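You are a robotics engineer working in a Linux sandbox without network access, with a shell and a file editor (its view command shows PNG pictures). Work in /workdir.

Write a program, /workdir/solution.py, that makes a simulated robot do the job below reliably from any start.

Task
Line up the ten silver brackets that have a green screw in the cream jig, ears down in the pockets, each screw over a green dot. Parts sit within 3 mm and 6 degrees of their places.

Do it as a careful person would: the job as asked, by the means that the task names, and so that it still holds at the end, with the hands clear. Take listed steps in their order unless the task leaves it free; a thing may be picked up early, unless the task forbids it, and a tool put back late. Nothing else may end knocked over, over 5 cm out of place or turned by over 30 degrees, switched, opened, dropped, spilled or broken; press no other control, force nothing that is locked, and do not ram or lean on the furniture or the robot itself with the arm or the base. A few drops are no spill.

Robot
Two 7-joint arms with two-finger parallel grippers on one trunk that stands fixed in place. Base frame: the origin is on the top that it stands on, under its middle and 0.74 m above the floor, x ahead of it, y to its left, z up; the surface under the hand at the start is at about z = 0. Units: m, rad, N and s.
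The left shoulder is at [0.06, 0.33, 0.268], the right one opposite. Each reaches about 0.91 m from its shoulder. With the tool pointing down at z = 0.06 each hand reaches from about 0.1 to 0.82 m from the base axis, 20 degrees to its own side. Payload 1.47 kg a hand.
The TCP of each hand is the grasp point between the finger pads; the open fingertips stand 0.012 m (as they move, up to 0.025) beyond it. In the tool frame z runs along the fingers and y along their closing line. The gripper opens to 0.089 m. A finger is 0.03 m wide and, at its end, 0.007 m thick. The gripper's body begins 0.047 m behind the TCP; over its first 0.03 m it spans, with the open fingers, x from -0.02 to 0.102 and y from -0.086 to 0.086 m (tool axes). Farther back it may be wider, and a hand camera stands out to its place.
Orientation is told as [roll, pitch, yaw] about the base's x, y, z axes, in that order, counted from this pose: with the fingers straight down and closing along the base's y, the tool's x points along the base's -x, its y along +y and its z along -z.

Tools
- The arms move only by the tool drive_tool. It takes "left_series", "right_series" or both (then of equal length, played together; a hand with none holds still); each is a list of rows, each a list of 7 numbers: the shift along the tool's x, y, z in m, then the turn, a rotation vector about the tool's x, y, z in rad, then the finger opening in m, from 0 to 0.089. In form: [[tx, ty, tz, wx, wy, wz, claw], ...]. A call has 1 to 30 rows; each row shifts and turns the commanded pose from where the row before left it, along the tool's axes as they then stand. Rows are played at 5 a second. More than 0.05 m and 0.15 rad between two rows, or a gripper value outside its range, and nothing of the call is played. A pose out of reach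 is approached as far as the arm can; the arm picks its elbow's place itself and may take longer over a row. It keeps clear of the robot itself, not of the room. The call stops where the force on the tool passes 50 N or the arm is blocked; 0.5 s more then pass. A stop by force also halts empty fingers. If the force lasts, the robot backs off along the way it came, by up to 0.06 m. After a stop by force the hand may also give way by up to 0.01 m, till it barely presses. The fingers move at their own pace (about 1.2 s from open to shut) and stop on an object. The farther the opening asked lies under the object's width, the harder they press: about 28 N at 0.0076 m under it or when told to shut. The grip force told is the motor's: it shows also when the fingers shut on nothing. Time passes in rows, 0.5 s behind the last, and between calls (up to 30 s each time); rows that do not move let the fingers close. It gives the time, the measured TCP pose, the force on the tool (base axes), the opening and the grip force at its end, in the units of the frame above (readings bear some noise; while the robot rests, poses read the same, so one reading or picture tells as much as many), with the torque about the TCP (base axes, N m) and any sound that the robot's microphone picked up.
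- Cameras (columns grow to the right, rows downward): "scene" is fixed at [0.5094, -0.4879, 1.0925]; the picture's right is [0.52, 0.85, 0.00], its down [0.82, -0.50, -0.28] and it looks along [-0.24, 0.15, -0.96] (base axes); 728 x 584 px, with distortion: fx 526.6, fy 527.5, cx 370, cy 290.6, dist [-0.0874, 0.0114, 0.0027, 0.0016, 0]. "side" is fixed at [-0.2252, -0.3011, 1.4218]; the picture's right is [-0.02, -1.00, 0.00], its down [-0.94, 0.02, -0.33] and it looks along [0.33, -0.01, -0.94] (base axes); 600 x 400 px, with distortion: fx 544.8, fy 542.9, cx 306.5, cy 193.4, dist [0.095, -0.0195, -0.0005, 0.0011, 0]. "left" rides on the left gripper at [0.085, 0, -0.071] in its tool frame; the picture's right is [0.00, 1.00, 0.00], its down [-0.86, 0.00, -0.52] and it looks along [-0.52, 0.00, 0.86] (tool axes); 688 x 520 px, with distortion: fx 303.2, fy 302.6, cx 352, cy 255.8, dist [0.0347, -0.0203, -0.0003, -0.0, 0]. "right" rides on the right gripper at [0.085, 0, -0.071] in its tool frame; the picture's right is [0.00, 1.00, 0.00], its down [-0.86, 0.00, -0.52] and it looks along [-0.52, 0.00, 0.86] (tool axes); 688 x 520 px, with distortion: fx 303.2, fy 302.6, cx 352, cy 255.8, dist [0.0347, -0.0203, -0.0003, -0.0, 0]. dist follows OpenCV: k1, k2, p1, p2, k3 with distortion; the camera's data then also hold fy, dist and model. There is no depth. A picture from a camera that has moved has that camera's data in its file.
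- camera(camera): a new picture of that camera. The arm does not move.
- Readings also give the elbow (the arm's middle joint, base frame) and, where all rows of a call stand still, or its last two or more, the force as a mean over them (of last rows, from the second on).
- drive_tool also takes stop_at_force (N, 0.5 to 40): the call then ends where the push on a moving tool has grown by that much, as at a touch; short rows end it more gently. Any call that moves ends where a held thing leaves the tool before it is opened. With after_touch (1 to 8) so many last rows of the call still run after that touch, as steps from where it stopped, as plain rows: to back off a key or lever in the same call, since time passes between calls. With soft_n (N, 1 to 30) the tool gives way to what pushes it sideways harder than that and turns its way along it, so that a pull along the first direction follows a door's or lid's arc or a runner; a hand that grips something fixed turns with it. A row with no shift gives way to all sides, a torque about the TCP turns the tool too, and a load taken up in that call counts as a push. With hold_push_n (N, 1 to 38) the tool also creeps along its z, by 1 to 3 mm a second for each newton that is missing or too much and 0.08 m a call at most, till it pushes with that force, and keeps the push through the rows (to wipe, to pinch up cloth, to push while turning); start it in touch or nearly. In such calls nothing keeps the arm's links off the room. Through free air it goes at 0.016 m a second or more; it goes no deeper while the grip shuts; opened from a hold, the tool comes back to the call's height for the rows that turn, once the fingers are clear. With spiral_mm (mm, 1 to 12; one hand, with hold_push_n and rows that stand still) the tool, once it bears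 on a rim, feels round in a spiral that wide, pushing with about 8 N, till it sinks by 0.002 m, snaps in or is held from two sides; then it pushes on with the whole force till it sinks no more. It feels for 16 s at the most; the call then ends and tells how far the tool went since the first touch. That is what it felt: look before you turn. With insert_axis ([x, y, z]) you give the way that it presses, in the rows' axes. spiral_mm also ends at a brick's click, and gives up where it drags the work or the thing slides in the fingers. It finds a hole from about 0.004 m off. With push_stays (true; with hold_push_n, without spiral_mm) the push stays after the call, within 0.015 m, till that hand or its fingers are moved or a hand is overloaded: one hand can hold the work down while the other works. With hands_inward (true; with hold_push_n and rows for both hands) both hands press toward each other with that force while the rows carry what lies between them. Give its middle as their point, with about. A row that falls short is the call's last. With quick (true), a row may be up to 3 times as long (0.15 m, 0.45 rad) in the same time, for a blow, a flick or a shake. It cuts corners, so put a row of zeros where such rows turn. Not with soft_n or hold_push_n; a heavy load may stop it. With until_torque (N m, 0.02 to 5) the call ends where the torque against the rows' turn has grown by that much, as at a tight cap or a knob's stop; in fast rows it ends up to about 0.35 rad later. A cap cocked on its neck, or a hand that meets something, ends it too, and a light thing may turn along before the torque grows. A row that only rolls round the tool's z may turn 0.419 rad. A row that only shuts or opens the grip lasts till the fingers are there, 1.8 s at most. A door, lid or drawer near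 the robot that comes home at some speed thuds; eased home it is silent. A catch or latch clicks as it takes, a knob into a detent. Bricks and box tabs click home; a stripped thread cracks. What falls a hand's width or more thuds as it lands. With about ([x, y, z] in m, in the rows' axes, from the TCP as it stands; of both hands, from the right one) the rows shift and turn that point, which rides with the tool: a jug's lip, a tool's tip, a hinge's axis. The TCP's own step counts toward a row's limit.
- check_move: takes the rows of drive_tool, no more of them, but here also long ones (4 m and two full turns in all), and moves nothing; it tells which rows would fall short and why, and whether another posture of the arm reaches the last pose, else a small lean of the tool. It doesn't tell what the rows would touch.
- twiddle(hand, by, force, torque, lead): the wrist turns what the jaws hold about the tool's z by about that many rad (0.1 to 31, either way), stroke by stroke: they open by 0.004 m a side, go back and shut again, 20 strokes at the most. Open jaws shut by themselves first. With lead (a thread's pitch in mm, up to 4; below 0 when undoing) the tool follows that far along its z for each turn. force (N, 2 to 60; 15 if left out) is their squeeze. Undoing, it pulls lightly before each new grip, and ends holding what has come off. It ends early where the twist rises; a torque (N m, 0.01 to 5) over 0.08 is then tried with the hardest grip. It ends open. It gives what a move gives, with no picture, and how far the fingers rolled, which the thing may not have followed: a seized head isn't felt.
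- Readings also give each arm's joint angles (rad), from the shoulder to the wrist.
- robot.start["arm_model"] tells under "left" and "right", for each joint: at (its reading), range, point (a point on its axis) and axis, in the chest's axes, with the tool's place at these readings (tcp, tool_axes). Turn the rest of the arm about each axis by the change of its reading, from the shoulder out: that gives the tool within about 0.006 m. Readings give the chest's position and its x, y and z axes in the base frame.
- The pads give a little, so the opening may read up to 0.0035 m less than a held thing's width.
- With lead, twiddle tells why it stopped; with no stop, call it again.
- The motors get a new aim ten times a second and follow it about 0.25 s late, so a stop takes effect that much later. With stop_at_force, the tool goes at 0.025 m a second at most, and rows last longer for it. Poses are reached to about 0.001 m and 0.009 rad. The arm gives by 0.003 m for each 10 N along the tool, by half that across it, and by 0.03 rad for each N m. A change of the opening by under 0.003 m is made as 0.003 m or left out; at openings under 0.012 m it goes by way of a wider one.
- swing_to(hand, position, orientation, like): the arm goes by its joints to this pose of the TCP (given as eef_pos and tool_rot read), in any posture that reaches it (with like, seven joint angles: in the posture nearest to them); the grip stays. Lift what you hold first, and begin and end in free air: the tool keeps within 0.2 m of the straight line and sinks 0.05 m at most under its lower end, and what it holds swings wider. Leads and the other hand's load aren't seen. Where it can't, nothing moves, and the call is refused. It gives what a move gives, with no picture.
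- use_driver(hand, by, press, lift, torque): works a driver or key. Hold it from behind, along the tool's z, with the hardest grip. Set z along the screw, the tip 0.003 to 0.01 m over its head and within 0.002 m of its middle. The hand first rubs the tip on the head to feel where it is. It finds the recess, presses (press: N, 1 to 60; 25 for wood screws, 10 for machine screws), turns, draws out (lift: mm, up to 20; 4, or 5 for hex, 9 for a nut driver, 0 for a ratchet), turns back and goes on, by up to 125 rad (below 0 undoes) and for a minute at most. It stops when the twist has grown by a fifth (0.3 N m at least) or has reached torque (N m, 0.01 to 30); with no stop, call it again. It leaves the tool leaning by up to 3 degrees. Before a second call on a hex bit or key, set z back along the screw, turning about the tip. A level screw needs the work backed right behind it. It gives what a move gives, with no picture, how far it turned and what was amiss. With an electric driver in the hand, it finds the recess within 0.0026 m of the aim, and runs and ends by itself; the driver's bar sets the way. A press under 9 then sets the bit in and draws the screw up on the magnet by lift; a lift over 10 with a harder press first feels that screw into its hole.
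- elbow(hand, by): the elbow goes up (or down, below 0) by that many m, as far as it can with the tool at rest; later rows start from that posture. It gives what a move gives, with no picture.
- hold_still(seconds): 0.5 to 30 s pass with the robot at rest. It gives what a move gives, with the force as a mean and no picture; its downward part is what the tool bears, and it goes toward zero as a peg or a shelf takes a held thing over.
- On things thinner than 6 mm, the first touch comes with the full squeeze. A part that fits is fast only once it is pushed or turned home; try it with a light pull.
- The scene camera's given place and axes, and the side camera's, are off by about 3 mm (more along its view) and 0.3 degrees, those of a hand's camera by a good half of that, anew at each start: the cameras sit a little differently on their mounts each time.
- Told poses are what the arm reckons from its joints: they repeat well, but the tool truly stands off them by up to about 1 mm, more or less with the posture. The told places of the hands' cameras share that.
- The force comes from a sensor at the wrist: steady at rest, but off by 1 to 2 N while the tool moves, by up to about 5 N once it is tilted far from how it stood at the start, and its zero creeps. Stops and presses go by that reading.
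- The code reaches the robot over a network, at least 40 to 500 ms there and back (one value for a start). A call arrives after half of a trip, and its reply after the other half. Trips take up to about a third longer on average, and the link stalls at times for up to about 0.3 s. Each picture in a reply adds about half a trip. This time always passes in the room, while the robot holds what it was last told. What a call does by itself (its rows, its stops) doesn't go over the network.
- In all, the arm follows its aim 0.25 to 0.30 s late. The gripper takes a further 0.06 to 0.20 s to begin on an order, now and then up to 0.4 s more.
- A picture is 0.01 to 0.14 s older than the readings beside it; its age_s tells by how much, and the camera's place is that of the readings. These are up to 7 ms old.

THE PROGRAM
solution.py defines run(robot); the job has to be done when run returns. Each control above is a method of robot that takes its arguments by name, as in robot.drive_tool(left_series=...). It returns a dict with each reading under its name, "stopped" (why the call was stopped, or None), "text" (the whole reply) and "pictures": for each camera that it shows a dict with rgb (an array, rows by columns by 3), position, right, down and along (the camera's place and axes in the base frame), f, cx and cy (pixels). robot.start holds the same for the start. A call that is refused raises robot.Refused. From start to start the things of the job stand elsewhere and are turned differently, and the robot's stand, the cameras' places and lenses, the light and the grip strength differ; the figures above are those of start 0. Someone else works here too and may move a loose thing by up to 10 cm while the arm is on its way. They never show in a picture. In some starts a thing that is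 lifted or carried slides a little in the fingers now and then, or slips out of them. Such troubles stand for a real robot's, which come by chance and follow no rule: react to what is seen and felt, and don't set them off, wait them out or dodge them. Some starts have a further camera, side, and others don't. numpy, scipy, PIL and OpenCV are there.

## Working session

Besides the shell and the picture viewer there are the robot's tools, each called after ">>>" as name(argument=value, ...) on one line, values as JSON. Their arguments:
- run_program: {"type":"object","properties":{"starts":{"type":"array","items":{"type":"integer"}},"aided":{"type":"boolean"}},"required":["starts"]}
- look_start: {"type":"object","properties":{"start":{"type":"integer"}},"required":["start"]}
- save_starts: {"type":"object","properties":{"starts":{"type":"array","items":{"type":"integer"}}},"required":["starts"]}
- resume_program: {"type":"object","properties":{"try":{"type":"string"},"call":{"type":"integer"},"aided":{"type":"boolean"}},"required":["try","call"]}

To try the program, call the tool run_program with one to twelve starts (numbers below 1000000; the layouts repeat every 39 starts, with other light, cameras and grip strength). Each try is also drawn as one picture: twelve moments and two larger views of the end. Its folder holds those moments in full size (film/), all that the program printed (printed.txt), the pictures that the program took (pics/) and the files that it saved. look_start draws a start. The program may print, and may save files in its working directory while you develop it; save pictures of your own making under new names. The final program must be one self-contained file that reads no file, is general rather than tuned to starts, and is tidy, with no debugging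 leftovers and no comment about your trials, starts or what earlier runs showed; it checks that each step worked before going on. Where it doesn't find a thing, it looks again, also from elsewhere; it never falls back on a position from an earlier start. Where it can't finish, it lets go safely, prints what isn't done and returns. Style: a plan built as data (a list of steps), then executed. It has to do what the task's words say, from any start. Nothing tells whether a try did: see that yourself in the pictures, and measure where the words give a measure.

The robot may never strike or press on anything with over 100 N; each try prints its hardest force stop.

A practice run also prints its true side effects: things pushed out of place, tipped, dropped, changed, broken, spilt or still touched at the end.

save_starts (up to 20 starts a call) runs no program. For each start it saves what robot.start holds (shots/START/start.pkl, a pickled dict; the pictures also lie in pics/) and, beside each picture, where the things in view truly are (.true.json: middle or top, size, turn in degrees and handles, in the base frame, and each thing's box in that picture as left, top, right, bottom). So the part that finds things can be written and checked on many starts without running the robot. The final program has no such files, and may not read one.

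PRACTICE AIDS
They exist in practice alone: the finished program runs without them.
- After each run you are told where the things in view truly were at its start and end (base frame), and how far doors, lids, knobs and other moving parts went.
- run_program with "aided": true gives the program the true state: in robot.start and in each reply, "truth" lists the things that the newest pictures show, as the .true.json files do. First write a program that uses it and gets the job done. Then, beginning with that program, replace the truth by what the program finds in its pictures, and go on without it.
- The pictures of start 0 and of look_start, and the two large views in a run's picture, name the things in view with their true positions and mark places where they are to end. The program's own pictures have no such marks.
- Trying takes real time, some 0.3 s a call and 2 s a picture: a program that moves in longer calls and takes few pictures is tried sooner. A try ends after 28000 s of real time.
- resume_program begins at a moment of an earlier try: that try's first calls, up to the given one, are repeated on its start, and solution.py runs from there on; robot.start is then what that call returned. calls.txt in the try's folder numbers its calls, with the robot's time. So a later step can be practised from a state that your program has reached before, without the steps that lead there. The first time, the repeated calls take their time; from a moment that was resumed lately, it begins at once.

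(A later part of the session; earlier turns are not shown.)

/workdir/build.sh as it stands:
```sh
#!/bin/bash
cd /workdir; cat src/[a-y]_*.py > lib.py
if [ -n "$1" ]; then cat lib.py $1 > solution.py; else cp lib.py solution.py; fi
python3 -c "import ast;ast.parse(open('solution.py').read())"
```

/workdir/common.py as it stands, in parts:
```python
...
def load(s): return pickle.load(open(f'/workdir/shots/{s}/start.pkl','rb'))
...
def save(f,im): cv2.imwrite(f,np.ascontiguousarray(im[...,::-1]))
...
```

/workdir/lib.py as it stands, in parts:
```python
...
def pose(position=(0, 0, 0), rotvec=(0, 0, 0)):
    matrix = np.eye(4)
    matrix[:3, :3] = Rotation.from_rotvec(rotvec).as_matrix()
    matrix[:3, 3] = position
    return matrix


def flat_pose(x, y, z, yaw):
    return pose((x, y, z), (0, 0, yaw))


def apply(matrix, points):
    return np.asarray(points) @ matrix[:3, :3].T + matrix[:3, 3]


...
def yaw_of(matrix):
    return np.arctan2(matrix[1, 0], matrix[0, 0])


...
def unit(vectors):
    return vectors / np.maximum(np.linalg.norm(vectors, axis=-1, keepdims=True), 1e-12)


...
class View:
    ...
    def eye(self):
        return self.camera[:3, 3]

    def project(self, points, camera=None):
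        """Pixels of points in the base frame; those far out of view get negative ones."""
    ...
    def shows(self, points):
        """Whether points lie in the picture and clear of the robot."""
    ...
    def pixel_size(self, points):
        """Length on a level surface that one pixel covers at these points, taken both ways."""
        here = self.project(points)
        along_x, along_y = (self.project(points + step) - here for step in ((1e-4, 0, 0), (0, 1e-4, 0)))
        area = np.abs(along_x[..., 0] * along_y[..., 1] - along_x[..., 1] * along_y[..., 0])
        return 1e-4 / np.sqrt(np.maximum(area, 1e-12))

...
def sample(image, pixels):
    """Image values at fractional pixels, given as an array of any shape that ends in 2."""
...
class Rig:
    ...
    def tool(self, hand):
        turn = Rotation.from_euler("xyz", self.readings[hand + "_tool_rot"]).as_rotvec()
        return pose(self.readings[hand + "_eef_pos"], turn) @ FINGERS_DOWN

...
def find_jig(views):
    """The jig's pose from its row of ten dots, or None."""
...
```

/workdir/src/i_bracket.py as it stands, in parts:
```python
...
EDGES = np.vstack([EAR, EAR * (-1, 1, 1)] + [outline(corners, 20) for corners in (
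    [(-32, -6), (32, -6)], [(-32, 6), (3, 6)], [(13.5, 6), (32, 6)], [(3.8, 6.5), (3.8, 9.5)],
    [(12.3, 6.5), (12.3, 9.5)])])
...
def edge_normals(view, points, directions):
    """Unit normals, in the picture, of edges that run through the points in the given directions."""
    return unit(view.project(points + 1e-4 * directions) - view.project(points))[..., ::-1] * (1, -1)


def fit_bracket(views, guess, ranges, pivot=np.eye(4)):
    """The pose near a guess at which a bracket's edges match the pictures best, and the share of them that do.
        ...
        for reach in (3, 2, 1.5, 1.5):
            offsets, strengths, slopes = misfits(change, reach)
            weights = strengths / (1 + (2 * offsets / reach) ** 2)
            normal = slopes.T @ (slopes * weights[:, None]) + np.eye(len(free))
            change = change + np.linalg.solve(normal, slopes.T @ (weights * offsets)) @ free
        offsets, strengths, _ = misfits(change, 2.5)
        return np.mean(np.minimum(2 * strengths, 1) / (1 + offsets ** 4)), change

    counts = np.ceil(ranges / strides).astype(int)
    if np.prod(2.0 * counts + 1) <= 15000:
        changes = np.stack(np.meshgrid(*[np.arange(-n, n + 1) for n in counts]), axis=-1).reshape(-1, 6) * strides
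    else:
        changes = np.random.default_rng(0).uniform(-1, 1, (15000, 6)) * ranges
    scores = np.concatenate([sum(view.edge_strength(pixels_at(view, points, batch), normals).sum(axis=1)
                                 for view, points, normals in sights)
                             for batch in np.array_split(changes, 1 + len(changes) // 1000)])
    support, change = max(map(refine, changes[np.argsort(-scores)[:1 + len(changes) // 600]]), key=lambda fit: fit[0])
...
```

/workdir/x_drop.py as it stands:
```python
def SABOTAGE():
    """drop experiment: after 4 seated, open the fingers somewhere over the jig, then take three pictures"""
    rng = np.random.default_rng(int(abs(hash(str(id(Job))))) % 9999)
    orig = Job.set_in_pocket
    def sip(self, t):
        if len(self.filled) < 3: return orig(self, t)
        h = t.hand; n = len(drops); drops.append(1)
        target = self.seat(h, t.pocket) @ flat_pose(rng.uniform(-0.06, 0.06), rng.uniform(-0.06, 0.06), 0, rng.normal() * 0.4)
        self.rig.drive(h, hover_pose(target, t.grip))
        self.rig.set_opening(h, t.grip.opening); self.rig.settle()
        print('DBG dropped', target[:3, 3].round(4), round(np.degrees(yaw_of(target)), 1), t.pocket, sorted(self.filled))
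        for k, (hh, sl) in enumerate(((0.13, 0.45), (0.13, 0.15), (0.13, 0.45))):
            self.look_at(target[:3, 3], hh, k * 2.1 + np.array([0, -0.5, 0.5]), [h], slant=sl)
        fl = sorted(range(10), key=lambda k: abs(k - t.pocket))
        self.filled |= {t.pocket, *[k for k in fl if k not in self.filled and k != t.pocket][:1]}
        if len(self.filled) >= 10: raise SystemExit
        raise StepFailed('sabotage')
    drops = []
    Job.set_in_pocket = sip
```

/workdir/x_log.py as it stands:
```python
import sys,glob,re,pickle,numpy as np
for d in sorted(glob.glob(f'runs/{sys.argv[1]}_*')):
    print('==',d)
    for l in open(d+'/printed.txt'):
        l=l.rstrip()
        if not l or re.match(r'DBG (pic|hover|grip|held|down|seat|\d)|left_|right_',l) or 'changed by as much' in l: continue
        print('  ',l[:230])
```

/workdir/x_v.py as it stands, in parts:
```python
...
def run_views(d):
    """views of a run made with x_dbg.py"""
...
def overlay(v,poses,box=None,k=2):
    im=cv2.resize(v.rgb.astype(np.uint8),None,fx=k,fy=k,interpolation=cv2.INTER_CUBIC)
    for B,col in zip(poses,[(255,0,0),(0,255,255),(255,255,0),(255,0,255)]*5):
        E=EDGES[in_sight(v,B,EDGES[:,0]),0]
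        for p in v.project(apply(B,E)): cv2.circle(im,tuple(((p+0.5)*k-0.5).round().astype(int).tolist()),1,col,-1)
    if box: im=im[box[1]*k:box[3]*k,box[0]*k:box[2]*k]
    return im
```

>>> run_program(starts=[11,12,13,15], aided=true)

```text
start 11: the program ran to its end; ended at 444 s after 263 calls; force stops 0; side effects: none; picture: runs/013_start11/film.png
truly, at the start (base frame, m): zinc bracket middle [0.489, 0.44, 0.01], turned 28.0 degrees; zinc bracket middle [0.306, 0.317, 0.01], turned -24.0 degrees; zinc bracket middle [0.588, 0.344, 0.01], turned 2.0 degrees; zinc bracket middle [0.492, 0.263, 0.01], turned 18.0 degrees; zinc bracket middle [0.45, 0.062, 0.01], turned 30.0 degrees; zinc bracket middle [0.465, -0.416, 0.01], turned -175.0 degrees; zinc bracket middle [0.46, -0.177, 0.01], turned -10.0 degrees; zinc bracket middle [0.599, -0.343, 0.01], turned -161.0 degrees; zinc bracket middle [0.236, -0.363, 0.01], turned -137.0 degrees; zinc bracket middle [0.465, -0.092, 0.01], turned 145.0 degrees; leaflet middle [0.64, -0.026, 0.133], turned -90.0 degrees; bare zinc bracket middle [0.455, -0.257, 0.01], turned 171.0 degrees; bare zinc bracket middle [0.455, 0.158, 0.01], turned 3.0 degrees; socket face middle [0.305, 0.443, 0.009], turned 5.0 degrees; tinned contact middle [0.28, 0.533, 0.015], turned 0.0 degrees; wall plate middle [0.43, 0.558, 0.021], turned -90.0 degrees
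truly, at the end (base frame, m): zinc bracket middle [0.489, 0.44, 0.01], turned 28.0 degrees; zinc bracket middle [0.254, 0.133, 0.018], turned 26.0 degrees; zinc bracket middle [0.588, 0.344, 0.01], turned 2.0 degrees; zinc bracket middle [0.492, 0.263, 0.01], turned 18.0 degrees; zinc bracket middle [0.301, 0.132, 0.018], turned 0.0 degrees; zinc bracket middle [0.317, -0.06, 0.02], turned 54.0 degrees; zinc bracket middle [0.3, -0.147, 0.018], turned 0.0 degrees; zinc bracket middle [0.281, 0.01, 0.031], turned -20.0 degrees; zinc bracket middle [0.3, -0.107, 0.018], turned 0.0 degrees; zinc bracket middle [0.3, -0.186, 0.018], turned 0.0 degrees
1, 2, 3, 4]
DBG pic 30 319.1
DBG pic 31 323.8
DBG pic 32 329.2
seat bracket 6 of 10: sabotage
DBG lost [0.277 0.006 0.103] 122 329.2
DBG 329.2 left 9 0.066 0.0 0.9 [0.45  0.061]
DBG pic 33 345.8
DBG hover 0.98 [4.496e-01 6.120e-02 4.000e-04] 29.9 0.0011 0.0 True
DBG grip 0.0002 0.0671 23.5 [-0.1, -0.1, 0.6]
DBG dropped [0.2975 0.1362 0.008 ] 3.2 9 [0, 1, 2, 3, 4, 5, 6]
DBG pic 34 369.0
DBG pic 35 374.7
DBG pic 36 382.8
seat bracket 8 of 10: sabotage
DBG lost [0.298 0.13  0.106] 0 382.8
DBG 382.8 left 7 0.066 0.0 5.0 [0.306 0.316]
DBG pic 37 397.4
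DBG hover 0.98 [3.068e-01 3.168e-01 2.000e-04] -23.8 0.0004 0.01 True
DBG grip 0.0003 0.0671 24.8 [0.0, -0.5, 1.4]
DBG dropped [0.2544 0.1351 0.008 ] 33.1 7 [0, 1, 2, 3, 4, 5, 6, 8, 9]
DBG pic 38 418.5
DBG pic 39 426.4
DBG pic 40 430.9
seat bracket 10 of 10: sabotage
DBG lost [0.25  0.132 0.106] -58 430.9
All ten brackets lie in their pockets.

start 12: the program ran to its end; ended at 428 s after 265 calls; force stops 0; side effects: none; picture: runs/013_start12/film.png
truly, at the start (base frame, m): zinc bracket middle [0.226, 0.341, 0.01], turned -46.0 degrees; zinc bracket middle [0.111, 0.127, 0.01], turned 62.0 degrees; zinc bracket middle [0.509, 0.35, 0.01], turned -49.0 degrees; zinc bracket middle [0.348, 0.289, 0.01], turned -13.0 degrees; zinc bracket middle [0.441, 0.03, 0.01], turned 55.0 degrees; zinc bracket middle [0.455, -0.084, 0.01], turned 165.0 degrees; zinc bracket middle [0.467, -0.156, 0.01], turned -12.0 degrees; zinc bracket middle [0.446, -0.324, 0.01], turned -176.0 degrees; zinc bracket middle [0.154, -0.205, 0.01], turned -84.0 degrees; zinc bracket middle [0.213, -0.36, 0.01], turned 25.0 degrees; bare zinc bracket middle [0.455, 0.158, 0.01], turned 3.0 degrees; bare zinc bracket middle [0.455, -0.257, 0.01], turned 171.0 degrees; socket face middle [0.305, 0.443, 0.009], turned 5.0 degrees; leaflet middle [0.643, 0.014, 0.133], turned -91.0 degrees; tinned contact middle [0.28, 0.533, 0.015], turned 0.0 degrees; wall plate middle [0.43, 0.558, 0.021], turned -90.0 degrees
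truly, at the end (base frame, m): zinc bracket middle [0.3, 0.094, 0.018], turned 0.0 degrees; zinc bracket middle [0.249, 0.007, 0.015], turned 21.0 degrees; zinc bracket middle [0.33, 0.105, 0.027], turned -17.0 degrees; zinc bracket middle [0.299, 0.133, 0.018], turned 0.0 degrees; zinc bracket middle [0.3, 0.174, 0.018], turned 0.0 degrees; zinc bracket middle [0.35, -0.131, 0.016], turned -11.0 degrees; zinc bracket middle [0.24, -0.161, 0.015], turned -28.0 degrees; zinc bracket middle [0.446, -0.324, 0.01], turned -176.0 degrees; zinc bracket middle [0.154, -0.205, 0.01], turned -84.0 degrees; zinc bracket middle [0.213, -0.36, 0.01], turned 25.0 degrees
c 30 313.9
DBG pic 31 321.6
DBG pic 32 326.0
seat bracket 6 of 10: sabotage
DBG lost [0.246 0.022 0.106] -58 326.0
DBG 326.0 right 0 0.066 0.0 1.1 [ 0.455 -0.084]
DBG pic 33 342.5
DBG hover 0.93 [ 4.541e-01 -8.430e-02  2.000e-04] 165.0 0.0012 0.0 True
DBG grip 0.0004 0.0673 27.0 [-0.9, -0.6, 1.4]
DBG dropped [ 0.3505 -0.1326  0.008 ] -8.3 0 [3, 4, 5, 6, 7, 8, 9]
DBG pic 34 367.0
DBG pic 35 372.5
DBG pic 36 380.3
seat bracket 8 of 10: sabotage
DBG lost [ 0.35  -0.138  0.106] -1 380.3
DBG 380.3 right 2 0.066 0.0 1.2 [ 0.466 -0.156]
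DBG pic 37 385.6
DBG hover 0.79 [ 0.4662 -0.1565  0.0012] -11.9 0.0009 0.0 True
DBG grip -0.0001 0.0673 26.3 [-0.5, -0.2, 0.9]
DBG dropped [ 0.2478 -0.1548  0.008 ] -4.4 2 [0, 1, 3, 4, 5, 6, 7, 8, 9]
DBG pic 38 406.9
DBG pic 39 414.1
DBG pic 40 422.4
seat bracket 10 of 10: sabotage
DBG lost [ 0.248 -0.161  0.106] -1 422.4
All ten brackets lie in their pockets.

start 13: the program ran to its end; ended at 368 s after 260 calls; force stops 0; side effects: none; picture: runs/013_start13/film.png
truly, at the start (base frame, m): zinc bracket middle [0.126, 0.137, 0.01], turned 49.0 degrees; zinc bracket middle [0.457, 0.154, 0.01], turned -12.0 degrees; zinc bracket middle [0.245, 0.21, 0.01], turned 116.0 degrees; zinc bracket middle [0.458, -0.194, 0.01], turned 4.0 degrees; zinc bracket middle [0.443, -0.066, 0.01], turned 12.0 degrees; zinc bracket middle [0.152, -0.231, 0.01], turned 110.0 degrees; zinc bracket middle [0.454, -0.272, 0.01], turned -13.0 degrees; zinc bracket middle [0.384, -0.451, 0.01], turned 26.0 degrees; zinc bracket middle [0.209, -0.39, 0.01], turned 130.0 degrees; zinc bracket middle [0.174, -0.524, 0.01], turned 4.0 degrees; bare zinc bracket middle [0.455, 0.058, 0.01], turned 3.0 degrees; leaflet middle [0.636, -0.134, 0.133], turned -90.0 degrees; bare zinc bracket middle [0.455, -0.357, 0.01], turned 171.0 degrees; socket face middle [0.305, 0.343, 0.009], turned 5.0 degrees
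truly, at the end (base frame, m): zinc bracket middle [0.126, 0.137, 0.01], turned 49.0 degrees; zinc bracket middle [0.457, 0.154, 0.01], turned -12.0 degrees; zinc bracket middle [0.245, 0.21, 0.01], turned 116.0 degrees; zinc bracket middle [0.3, -0.246, 0.018], turned 0.0 degrees; zinc bracket middle [0.3, -0.286, 0.018], turned 0.0 degrees; zinc bracket middle [0.299, -0.208, 0.018], turned 0.0 degrees; zinc bracket middle [0.317, -0.09, 0.018], turned 1.0 degrees; zinc bracket middle [0.246, -0.005, 0.015], turned -16.0 degrees; zinc bracket middle [0.315, -0.113, 0.024], turned -6.0 degrees; zinc bracket middle [0.336, 0.021, 0.023], turned -8.0 degrees; socket face middle [0.305, 0.343, 0.009], turned 5.0 degrees
 4]
DBG pic 29 256.1
DBG pic 30 262.8
DBG pic 31 266.4
seat bracket 6 of 10: sabotage
DBG lost [ 0.311 -0.137  0.102] 122 266.4
DBG 266.4 right 7 0.066 0.0 1.1 [ 0.384 -0.451]
DBG pic 32 275.7
DBG hover 0.87 [ 0.384  -0.4512  0.0008] 26.3 0.0006 0.0 True
DBG grip 0.0004 0.0672 27.8 [-0.1, 0.4, 0.7]
DBG dropped [ 0.2508 -0.0066  0.0085] 22.2 7 [0, 1, 2, 3, 4, 5, 6]
DBG pic 33 297.1
DBG pic 34 302.2
DBG pic 35 309.2
seat bracket 8 of 10: sabotage
DBG lost [ 0.25  -0.012  0.106] -1 309.2
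DBG 309.2 right 9 0.066 -15.0 2.6 [ 0.174 -0.522]
DBG pic 36 321.7
DBG hover 0.82 [ 0.1742 -0.5244  0.0008] 4.3 0.0037 0.01 True
DBG grip -0.0005 0.0676 26.6 [-0.2, -0.2, -0.1]
DBG dropped [0.341  0.0166 0.0085] -29.2 9 [0, 1, 2, 3, 4, 5, 6, 7, 8]
DBG pic 37 347.5
DBG pic 38 351.4
DBG pic 39 356.2
seat bracket 10 of 10: sabotage
DBG lost [0.335 0.013 0.102] 122 356.2
All ten brackets lie in their pockets.

start 15: the program ran to its end; ended at 437 s after 267 calls; force stops 0; side effects: none; picture: runs/013_start15/film.png
truly, at the start (base frame, m): zinc bracket middle [0.106, 0.129, 0.01], turned 173.0 degrees; zinc bracket middle [0.371, 0.279, 0.01], turned 99.0 degrees; zinc bracket middle [0.262, 0.282, 0.01], turned -101.0 degrees; zinc bracket middle [0.476, 0.318, 0.01], turned 101.0 degrees; zinc bracket middle [0.453, 0.018, 0.01], turned 13.0 degrees; zinc bracket middle [0.429, -0.13, 0.01], turned -42.0 degrees; zinc bracket middle [0.444, -0.236, 0.01], turned -8.0 degrees; zinc bracket middle [0.483, -0.445, 0.01], turned -87.0 degrees; zinc bracket middle [0.296, -0.416, 0.01], turned -37.0 degrees; zinc bracket middle [0.561, -0.333, 0.01], turned -101.0 degrees; bare zinc bracket middle [0.455, 0.108, 0.01], turned 3.0 degrees; bare zinc bracket middle [0.455, -0.307, 0.01], turned 171.0 degrees; leaflet middle [0.647, -0.035, 0.133], turned -91.0 degrees
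truly, at the end (base frame, m): zinc bracket middle [0.261, 0.021, 0.015], turned 24.0 degrees; zinc bracket middle [0.371, 0.279, 0.01], turned 99.0 degrees; zinc bracket middle [0.262, 0.282, 0.01], turned -101.0 degrees; zinc bracket middle [0.476, 0.318, 0.01], turned 101.0 degrees; zinc bracket middle [0.36, 0.145, 0.015], turned 11.0 degrees; zinc bracket middle [0.3, -0.236, 0.018], turned 0.0 degrees; zinc bracket middle [0.3, -0.196, 0.018], turned 0.0 degrees; zinc bracket middle [0.295, -0.019, 0.025], turned 7.0 degrees; zinc bracket middle [0.3, -0.156, 0.018], turned 0.0 degrees; zinc bracket middle [0.285, -0.178, 0.033], turned -42.0 degrees
[0, 1, 2, 3, 4]
DBG pic 30 304.9
DBG pic 31 309.4
DBG pic 32 314.9
seat bracket 6 of 10: sabotage
DBG lost [ 0.286 -0.026  0.106] 122 314.9
DBG 314.9 left 9 0.066 0.0 0.9 [0.451 0.018]
DBG pic 33 333.4
DBG hover 0.98 [0.4535 0.0182 0.0005] 12.4 0.0039 0.0 True
DBG grip -0.0003 0.0677 26.8 [-0.2, -0.1, 0.1]
DBG dropped [0.3546 0.147  0.008 ] 6.3 9 [0, 1, 2, 3, 4, 5, 6]
DBG pic 34 355.6
DBG pic 35 361.4
DBG pic 36 369.3
seat bracket 8 of 10: sabotage
DBG lost [0.355 0.141 0.106] -1 369.3
DBG 369.3 left 7 0.066 0.0 1.6 [0.106 0.13 ]
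DBG pic 37 386.3
DBG hover 0.98 [1.056e-01 1.291e-01 1.000e-04] 173.1 0.0011 0.0 True
DBG grip -0.0007 0.0673 26.8 [0.1, -0.3, 0.4]
DBG dropped [0.2638 0.0323 0.008 ] -5.5 7 [0, 1, 2, 3, 4, 5, 6, 8, 9]
DBG pic 38 412.8
DBG pic 39 420.5
DBG pic 40 424.9
seat bracket 10 of 10: sabotage
DBG lost [0.259 0.029 0.105] -58 424.9
All ten brackets lie in their pockets.
```

```bash
cd /workdir
cat > x_dd.py <<'E'
from x_v import *
import re
np.set_printoptions(suppress=True,linewidth=200,precision=3)
def drops(d):
    vs,_,_=run_views(d); meta=pickle.load(open(f'runs/{d}/views.pkl','rb'))[0]; L=open(f'runs/{d}/printed.txt').read().split('\n'); out=[]
    jig=find_jig([v for v in vs[:14] if v.tool[2,3]>0.3]); seen=[]
    for i,l in enumerate(L):
        if l.startswith('DBG dropped'):
            x,y,z,yaw=map(float,re.findall(r'-?\d+\.?\d*(?:e[-+]\d+)?',l)[:4]); ids=[int(m.split()[2]) for m in L[i:] if m.startswith('DBG pic')][:3]
            T=meta[ids[-1]]['truth']; T=T['things'] if isinstance(T,dict) else T
            before=[t['centre'] for k in range(ids[0]) for t in (meta[k]['truth'] or [])]
            new=[t for k in ids for t in meta[k]['truth'] if t['name']=='zinc bracket' and not any(np.allclose(t['centre'],c,atol=0.0015) for c in before)]
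            t=min(new,key=lambda t:np.hypot(t['centre'][0]-x,t['centre'][1]-y))
            out.append(dict(views=[vs[k] for k in ids],lost=flat_pose(x,y,0.045,np.radians(yaw)),truth=t,jig=jig,all=[u for k in ids for u in meta[k]['truth'] if u['name']=='zinc bracket']))
    return out
RUNS=['013_start11','013_start12','013_start13','013_start15']
def crop(v,p,poses=(),r=130,k=1.2):
    c=v.project(np.array(p)); im=overlay(v,list(poses),k=2); im=cv2.copyMakeBorder(im,600,600,600,600,cv2.BORDER_CONSTANT)
    x,y=(c*2+600).astype(int); return cv2.resize(im[y-2*r:y+2*r,x-2*r:x+2*r],None,fx=k/2,fy=k/2,interpolation=cv2.INTER_AREA)
if __name__=='__main__':
    ims=[]
    for d in RUNS:
        for e in drops(d):
            t=e['truth']; print(d,e['lost'][:2,3],round(np.degrees(yaw_of(e['lost']))),{k:t[k] for k in t if k not in('name','box')})
            ims.append(crop(e['views'][1],t['centre'],r=110,k=1.3))
    save('t.png',np.vstack([np.hstack(ims[i:i+4]) for i in range(0,16,4)]))
E
python3 x_dd.py | cut -c1-220; python3 x_log.py 013 | grep -v -E "sabotage|lost|dropped" | cut -c1-200; grep -h -E "DBG (down|held|seat)" runs/013_*/printed.txt | sort | cut -c1-70 | awk '{printf "%s | ", $0; if(NR%2==0) print ""}'
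```

```text
013_start11 [ 0.339 -0.065] -24 {'centre': [0.336, -0.056, 0.024], 'size': [0.106, 0.033, 0.02], 'yaw': 16.0, 'tilt': 138, 'foot_top_z': [-0.002, 0.049]}
013_start11 [0.284 0.011] -23 {'centre': [0.281, 0.01, 0.031], 'size': [0.106, 0.033, 0.02], 'yaw': -20.0, 'tilt': 7, 'foot_top_z': [0.014, 0.048]}
013_start11 [0.297 0.136] 3 {'centre': [0.3, 0.134, 0.018], 'size': [0.106, 0.033, 0.02], 'yaw': 0.0, 'tilt': 0, 'foot_top_z': [0.008, 0.029]}
013_start11 [0.254 0.135] 33 {'centre': [0.254, 0.133, 0.018], 'size': [0.106, 0.033, 0.02], 'yaw': 26.0, 'tilt': 10, 'foot_top_z': [0.0, 0.036]}
013_start12 [0.326 0.084] -11 {'centre': [0.33, 0.105, 0.027], 'size': [0.106, 0.033, 0.02], 'yaw': -17.0, 'tilt': 64, 'foot_top_z': [0.007, 0.047]}
013_start12 [0.251 0.025] -17 {'centre': [0.249, 0.007, 0.015], 'size': [0.106, 0.033, 0.02], 'yaw': 21.0, 'tilt': 5, 'foot_top_z': [0.0, 0.03]}
013_start12 [ 0.35  -0.133] -8 {'centre': [0.35, -0.131, 0.016], 'size': [0.106, 0.033, 0.02], 'yaw': -11.0, 'tilt': 7, 'foot_top_z': [0.0, 0.032]}
013_start12 [ 0.248 -0.155] -4 {'centre': [0.24, -0.161, 0.015], 'size': [0.106, 0.033, 0.02], 'yaw': -28.0, 'tilt': 5, 'foot_top_z': [0.0, 0.03]}
013_start13 [ 0.326 -0.115] 17 {'centre': [0.316, -0.095, 0.018], 'size': [0.106, 0.033, 0.02], 'yaw': 0.0, 'tilt': 180, 'foot_top_z': [0.008, 0.029]}
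013_start13 [ 0.314 -0.136] -1 {'centre': [0.315, -0.113, 0.024], 'size': [0.106, 0.033, 0.02], 'yaw': -6.0, 'tilt': 123, 'foot_top_z': [-0.002, 0.051]}
013_start13 [ 0.251 -0.007] 22 {'centre': [0.246, -0.005, 0.015], 'size': [0.106, 0.033, 0.02], 'yaw': -16.0, 'tilt': 5, 'foot_top_z': [0.0, 0.03]}
013_start13 [0.341 0.017] -29 {'centre': [0.336, 0.021, 0.023], 'size': [0.106, 0.033, 0.02], 'yaw': -8.0, 'tilt': 90, 'foot_top_z': [0.005, 0.041]}
013_start15 [ 0.287 -0.175] -40 {'centre': [0.285, -0.178, 0.033], 'size': [0.106, 0.033, 0.02], 'yaw': -42.0, 'tilt': 9, 'foot_top_z': [0.015, 0.052]}
013_start15 [ 0.29  -0.023] 4 {'centre': [0.295, -0.019, 0.025], 'size': [0.106, 0.033, 0.02], 'yaw': 7.0, 'tilt': 0, 'foot_top_z': [0.015, 0.036]}
013_start15 [0.355 0.147] 6 {'centre': [0.36, 0.145, 0.015], 'size': [0.106, 0.033, 0.02], 'yaw': 11.0, 'tilt': 5, 'foot_top_z': [0.0, 0.03]}
013_start15 [0.264 0.032] -6 {'centre': [0.261, 0.021, 0.015], 'size': [0.106, 0.033, 0.02], 'yaw': 24.0, 'tilt': 5, 'foot_top_z': [0.0, 0.03]}
== runs/013_start11
   All ten brackets lie in their pockets.
== runs/013_start12
   DBG swing left True [-0.22  0.51  1.63  2.58  2.35 -0.77  1.19] [-0.3   0.63  1.52  2.47  2.25 -0.86  0.67] [-0.28  0.6   1.54  2.5   2.28 -0.83  0.8 ] 0.025 stopped (left hand): the held thing lef
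   seat bracket 2 of 10: the bracket left the fingers on the way
   All ten brackets lie in their pockets.
== runs/013_start13
   All ten brackets lie in their pockets.
== runs/013_start15
   All ten brackets lie in their pockets.
DBG down -0.0 False [0.4, -0.2, 0.0] 0.0673 | DBG down -0.0001 False [0.1, 0.3, -0.2] 0.0673 | 
DBG down 0.0001 False [-0.2, 0.3, 0.2] 0.0676 | DBG down 0.0002 False [-0.1, 0.5, -0.5] 0.0673 | 
DBG down 0.0002 False [-0.3, 0.1, 0.3] 0.0671 | DBG down 0.0002 False [0.9, -0.3, 2.2] 0.0676 | 
DBG down 0.0003 False [-0.3, -0.1, 1.1] 0.0673 | DBG down 0.0004 True [0.6, 0.0, 0.1] 0.0673 | 
DBG down 0.0005 False [-0.1, 0.1, 0.3] 0.0671 | DBG down 0.0005 False [-0.4, 0.3, 4.2] 0.0676 | 
DBG down 0.0005 False [0.2, 0.3, -0.3] 0.0676 | DBG down 0.0009 False [0.0, 0.1, -0.5] 0.0673 | 
DBG held 0.73 [ 0.  -0.1  0.8] [-0.  0.  0.] | DBG held 0.73 [-0.6 -0.   0.6] [-0. -0.  0.] | 
DBG held 0.74 [-0.   0.2  1.1] [-0. -0.  0.] | DBG held 0.74 [-0.5  0.1  1. ] [ 0. -0.  0.] | 
DBG held 0.79 [0.5 0.1 0.7] [-0.  0.  0.] | DBG held 0.82 [ 0.2 -0.2  1. ] [ 0.  0. -0.] | 
DBG held 0.83 [-0.5  0.2  0.8] [ 0. -0.  0.] | DBG held 0.84 [ 0.4 -0.2  0.4] [0. 0. 0.] | 
DBG held 0.84 [-0.4  0.3  0.7] [ 0.  0. -0.] | DBG held 0.84 [0.1 0.1 0.8] [-0.  0.  0.] | 
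DBG held 0.87 [-0.2 -0.1  0.6] [0. 0. 0.] | DBG held 0.88 [0.3 0.1 0.6] [ 0.  0. -0.] | 
DBG seat 0.7 [-0.7 -0.1 -0.6] 0.006 0.01 | DBG seat 0.72 [-0.1  0.8  0.5] 0.0 0.91 | 
DBG seat 0.85 [0.4 0.2 0.5] 0.0 0.0 | DBG seat 0.91 [ 0.2 -0.1  0.6] 0.003 0.02 | 
DBG seat 0.92 [-0.5 -0.1  0.1] 0.003 0.01 | DBG seat 0.92 [-0.5 -0.3  0.3] 0.002 -0.01 | 
DBG seat 0.93 [ 0.6 -0.2  0.4] 0.002 0.01 | DBG seat 0.94 [0.3 0.2 0.3] 0.003 0.02 | 
DBG seat 0.95 [ 0.2  0.5 -0.1] 0.004 0.01 | DBG seat 0.95 [-0.1  0.4 -0. ] 0.005 -0.02 | 
DBG seat 0.96 [-0.1  0.6 -0. ] 0.004 -0.01 | DBG seat 0.96 [0.4 0.7 0.6] 0.003 0.0 | 
```

View /workdir/t.png

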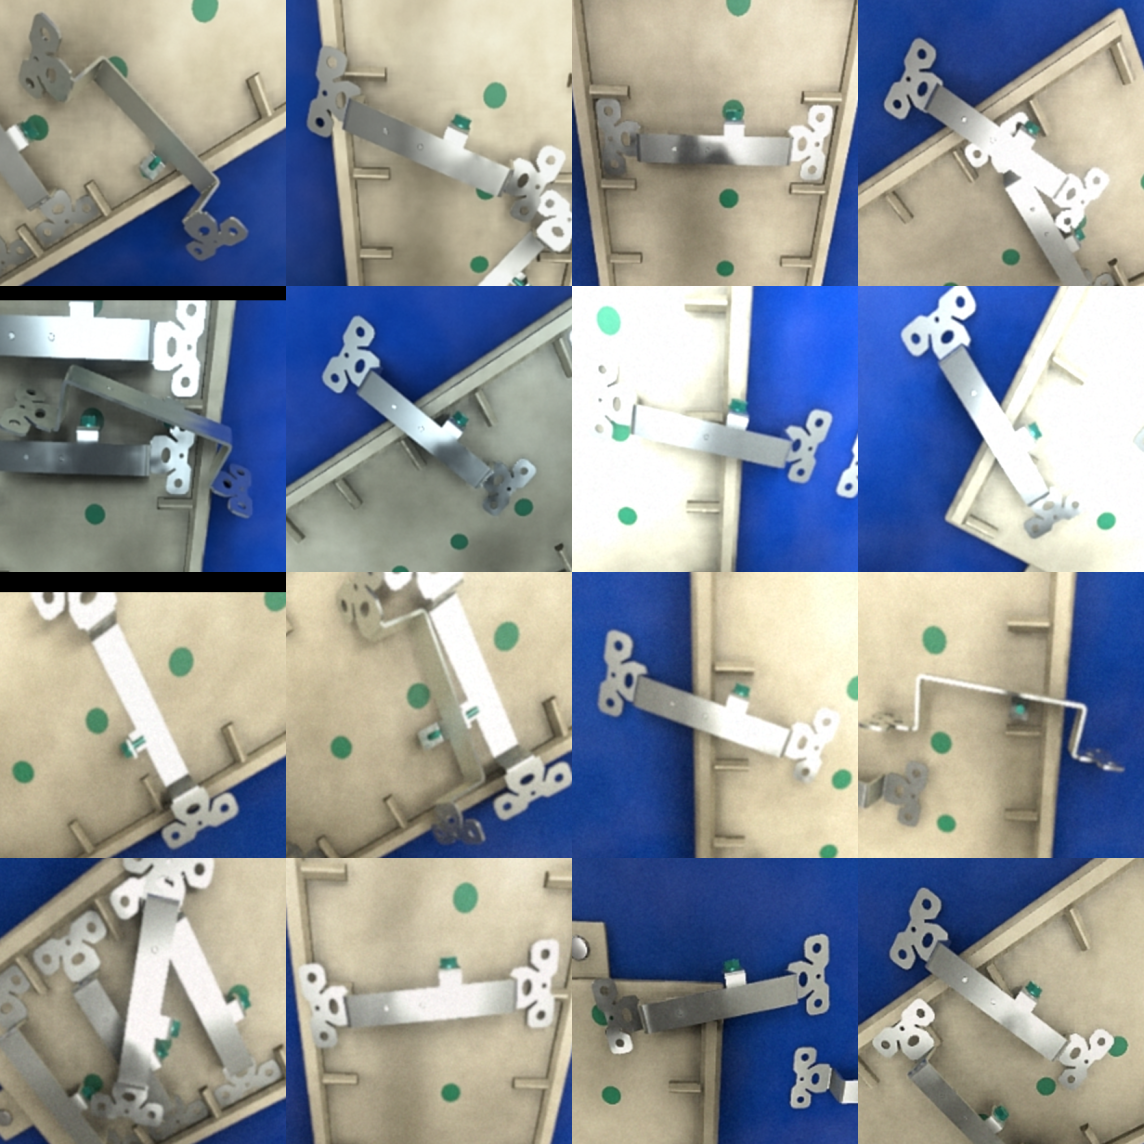

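```bash
cd /workdir
python3 - <<'E'
from x_v import *
vs,_,_=run_views('013_start12')
print([(i,v.hand[0],int(v.rgb.mean()),round(float((v.rgb.min(2)>245).mean()),2)) for i,v in enumerate(vs)])
ims=[vs[i].rgb.astype(np.uint8) for i in (9,10,35,34)]
save('t.png',cv2.resize(np.vstack([np.hstack(ims[:2]),np.hstack(ims[2:])]),None,fx=0.75,fy=0.75,interpolation=cv2.INTER_AREA))
E
grep -B6 -A12 "left the fingers" runs/013_start12/printed.txt | cut -c1-260
```

```text
[(0, 'l', 95, 0.0), (1, 'l', 114, 0.01), (2, 'l', 99, 0.0), (3, 'r', 129, 0.14), (4, 'r', 125, 0.06), (5, 'l', 127, 0.0), (6, 'l', 104, 0.0), (7, 'l', 117, 0.0), (8, 'l', 104, 0.0), (9, 'r', 153, 0.26), (10, 'r', 140, 0.14), (11, 'r', 151, 0.24), (12, 'r', 138, 0.1), (13, 'r', 109, 0.09), (14, 'l', 84, 0.0), (15, 'l', 94, 0.0), (16, 'l', 105, 0.0), (17, 'l', 94, 0.0), (18, 'l', 74, 0.03), (19, 'l', 79, 0.0), (20, 'l', 79, 0.0), (21, 'l', 85, 0.0), (22, 'l', 91, 0.01), (23, 'l', 99, 0.0), (24, 'l', 100, 0.0), (25, 'l', 80, 0.0), (26, 'l', 94, 0.0), (27, 'l', 101, 0.01), (28, 'l', 96, 0.0), (29, 'l', 93, 0.0), (30, 'l', 104, 0.0), (31, 'l', 103, 0.01), (32, 'l', 99, 0.0), (33, 'r', 146, 0.24), (34, 'r', 122, 0.06), (35, 'r', 127, 0.12), (36, 'r', 132, 0.13), (37, 'r', 126, 0.17), (38, 'r', 135, 0.18), (39, 'r', 128, 0.14), (40, 'r', 128, 0.13)]
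DBG seat 0.85 [0.4 0.2 0.5] 0.0 0.0
DBG 144.5 left 8 0.066 0.0 1.6 [0.112 0.127]
DBG pic 18 157.0
DBG hover 0.97 [0.1115 0.1269 0.0004] 62.2 0.0005 0.0 True
DBG grip 0.0001 0.0673 26.7 [-0.1, 0.8, 0.4]
DBG swing left True [-0.22  0.51  1.63  2.58  2.35 -0.77  1.19] [-0.3   0.63  1.52  2.47  2.25 -0.86  0.67] [-0.28  0.6   1.54  2.5   2.28 -0.83  0.8 ] 0.025 stopped (left hand): the held thing left the tool; the commanded pose is now the measured one 0.0566 [
seat bracket 2 of 10: the bracket left the fingers on the way
DBG lost [0.215 0.105 0.046] 25 169.5
DBG 169.5 left 8 0.066 0.0 0.6 [0.348 0.287]
DBG pic 19 175.7
DBG hover 0.96 [0.3484 0.2888 0.0004] -13.3 0.0021 0.01 True
DBG grip 0.0001 0.0673 26.6 [-0.2, -0.2, -0.5]
DBG pic 20 188.1
DBG held 0.73 [-0.6 -0.   0.6] [-0. -0.  0.]
DBG drv stop [ 0.2  0.8 -0.4] [ 0.  -0.3  0. ] stopped in row 10 (left hand): the force on the tool changed by as much as was asked; the commanded pose now l [0.6, 0.0, 0.1] 0.0673
DBG down 0.0004 True [0.6, 0.0, 0.1] 0.0673
DBG pic 21 198.4
DBG seat 0.92 [-0.5 -0.3  0.3] 0.002 -0.01
DBG 198.4 left 7 0.066 0.0 1.6 [0.226 0.342]
```

View /workdir/t.png

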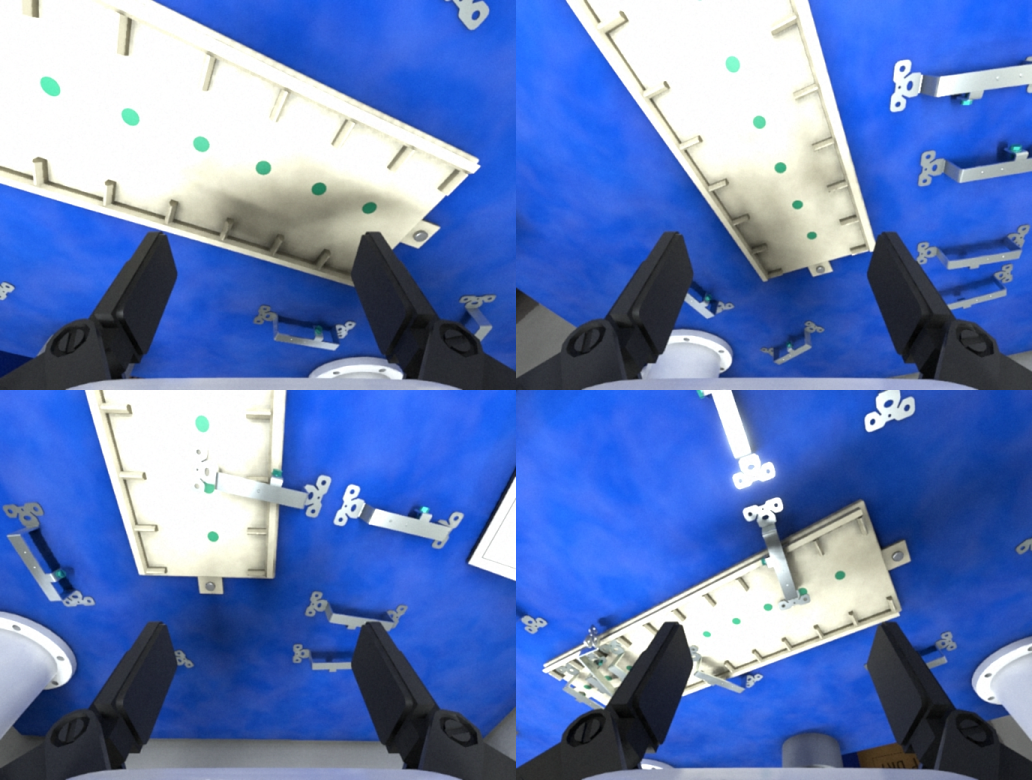

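```bash
cd /workdir && cat > x_s1.py <<'E'
from x_dd import *
import time,sys,lib
def line3(a,b):
    a,b=0.001*np.array([a,b],float); n=max(1,round(np.linalg.norm(b-a)/0.0015))
    return np.stack([a+(b-a)*(np.arange(n)[:,None]+.5)/n,np.tile(unit(b-a),(n,1))],1)
LEGS=np.vstack([line3((x,y,3),(x,y,18)) for x in (-32.5,32.5) for y in (-6,6)])
if 'legs' in sys.argv:
    lib.EDGES=np.vstack([lib.EDGES,LEGS]); EDGES=lib.EDGES
    lib.SOLID_PARTS=np.vstack([lib.SOLID_PARTS,0.001*np.array([[(s*a,b,0.3),(s*c,d,0.7)] for s in(1,-1) for a,b,c,d in ((33,-6.5,38.5,6.5),(43.5,-9,50,9))])])
TURNS=Rotation.from_euler('xyz',np.stack(np.meshgrid(np.arange(-180,180,12),np.arange(-15,16,5),np.arange(0,180,4.)),-1).reshape(-1,3),degrees=True).as_matrix()
def search(views,spot,keep=60):
    step,reach,pad=0.003,15,20
    MID=np.array([0,0,0.01])
    ax=step*np.arange(-reach-pad,reach+pad+1); zs=step*np.arange(-12,26)
    vox=np.stack(np.meshgrid(spot[0]+ax,spot[1]+ax,zs,indexing='ij'),-1)
    angles=np.arange(8)*np.pi/8; vols=[]
    for v in views:
        px=v.project(vox); shown=v.shows(vox.reshape(-1,3)).reshape(vox.shape[:3]); r=int(round(0.002/v.pixel_size(spot)))
        xx,xy,yy=np.moveaxis(v.edge_tensor,2,0); L=[]
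        for a in angles:
            s=np.sqrt(np.maximum(np.cos(2*a)*(xx-yy)+2*np.sin(2*a)*xy,0)); s=(s/(s+0.05)).astype(np.float32)
            s=cv2.dilate(s,cv2.getStructuringElement(cv2.MORPH_ELLIPSE,(2*r+1,2*r+1))); s=s-K*cv2.GaussianBlur(s,(0,0),4*r)
            L.append(sample(s,px)*shown)
        vols.append(np.array(L,np.float32))
    E=EDGES[::4]; res=[]; n=2*reach+1
    for R in TURNS:
        pts=(E[:,0]-MID)@R.T; d=E[:,1]@R.T; cell=np.round(pts/step).astype(int)+(pad,pad,15); tot=np.zeros((n,n,10),np.float32)
        for v,vol in zip(views,vols):
            nm=edge_normals(v,spot+pts,d); b=np.round(np.arctan2(nm[:,1],nm[:,0])/(np.pi/8)).astype(int)%8
            for k,(i,j,l) in zip(b,cell): tot+=vol[k,i:i+n,j:j+n,l:l+10]
        i,j,l=np.unravel_index(tot.argmax(),tot.shape); T=np.eye(4); T[:3,:3]=R; T[:3,3]=vox[i+pad,j+pad,l+15]-R@MID; res.append((tot.max()/len(E)/len(views),T))
    res.sort(key=lambda r:-r[0]); fits=[]
    for k,(sc,T) in enumerate(res[:keep]):
        f,s=fit_bracket(views,T,[1e-9]*6,pose(MID)) if 0 else refine(views,T)
        fits.append((s,k,sc,f))
    fits.sort(key=lambda r:-r[0]); return fits
def refine(views,T):
    best=None
    for _ in range(2): T,s=fit_bracket(views,T,[1e-9]*6,pose((0,0,0.01)))
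    return T,s
K=0.5
if __name__=='__main__':
    ims=[]
    for d in RUNS[int(sys.argv[1])::2]:
        for e in drops(d):
            t0=time.time(); t=e['truth']; fits=search(e['views'],np.array([*e['lost'][:2,3],0.02])); outs=[]
            for s,k,sc,f in fits:
                c=apply(f,[0,0,0.01])
                if all(np.linalg.norm(c-o[0])>0.006 or abs(f[:3,2]@o[1][:3,2])<0.9 for o in outs): outs.append((c,f,s,k,sc))
            print(d,t['tilt'],round(time.time()-t0),' | '.join(f"{s:.2f} #{k} {sc:.2f} d{np.linalg.norm(c-t['centre'])*1000:.0f}/{min(np.linalg.norm(c-u['centre']) for u in e['all'])*1000:.0f} t{np.degrees(np.arccos(f[2,2])):.0f}" for c,f,s,k,sc in outs[:3]),flush=True)
E
python3 - <<'E'
def sub(f,a,b):
    s=open(f).read(); assert s.count(a)==1,(f,a); open(f,'w').write(s.replace(a,b))
sub('/workdir/src/i_bracket.py',"counts = np.ceil(ranges / strides).astype(int)","counts = np.ceil(ranges / strides - 0.01).astype(int)")
E
./build.sh; export OMP_NUM_THREADS=1 OPENBLAS_NUM_THREADS=1; (python3 x_s1.py 0 legs > /tmp/c0.txt 2>&1 &) ; python3 x_s1.py 1 legs > /tmp/c1.txt 2>&1; sleep 15; cat /tmp/c0.txt /tmp/c1.txt
```

```text
013_start11 138 25 0.85 #11 0.46 d62/0 t1 | 0.81 #9 0.47 d1/1 t139 | 0.35 #43 0.42 d8/8 t141
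013_start11 7 22 0.79 #3 0.45 d1/1 t7 | 0.58 #48 0.39 d19/19 t172 | 0.39 #35 0.40 d6/6 t36
013_start11 0 21 0.89 #2 0.47 d1/1 t0 | 0.40 #13 0.42 d8/8 t8 | 0.37 #26 0.41 d14/14 t69
013_start11 10 20 0.84 #0 0.51 d1/1 t10 | 0.36 #30 0.43 d7/7 t24 | 0.35 #26 0.43 d2/2 t74
013_start13 180 23 0.88 #0 0.46 d2/2 t180 | 0.59 #28 0.39 d20/20 t0 | 0.44 #41 0.39 d9/9 t171
013_start13 123 22 0.81 #1 0.42 d24/1 t180 | 0.60 #25 0.40 d1/1 t124 | 0.39 #54 0.39 d24/16 t17
013_start13 5 24 0.83 #4 0.46 d1/1 t5 | 0.55 #46 0.41 d27/27 t86 | 0.42 #39 0.41 d7/7 t15
013_start13 90 23 0.44 #4 0.47 d1/1 t87 | 0.39 #14 0.46 d9/9 t108 | 0.36 #37 0.43 d7/7 t105
013_start12 64 26 0.83 #44 0.43 d33/0 t0 | 0.53 #24 0.45 d1/1 t61 | 0.36 #54 0.43 d29/6 t31
013_start12 5 22 0.92 #2 0.52 d0/0 t5 | 0.36 #39 0.44 d6/6 t37 | 0.34 #52 0.43 d7/7 t9
013_start12 7 24 0.74 #6 0.44 d2/2 t7 | 0.50 #41 0.40 d37/37 t86 | 0.46 #58 0.39 d36/36 t86
013_start12 5 22 0.73 #12 0.41 d1/1 t5 | 0.45 #35 0.39 d7/7 t4 | 0.38 #46 0.39 d7/7 t34
013_start15 9 19 0.77 #3 0.42 d1/1 t9 | 0.66 #5 0.42 d28/0 t0 | 0.41 #27 0.40 d21/14 t73
013_start15 0 24 0.86 #22 0.41 d1/1 t0 | 0.51 #24 0.40 d8/8 t12 | 0.45 #16 0.41 d8/8 t9
013_start15 5 25 0.92 #0 0.53 d1/1 t5 | 0.48 #41 0.46 d7/7 t4 | 0.37 #59 0.45 d6/6 t128
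013_start15 5 23 0.91 #1 0.51 d0/0 t5 | 0.38 #50 0.42 d6/6 t8 | 0.38 #35 0.44 d6/6 t17
```

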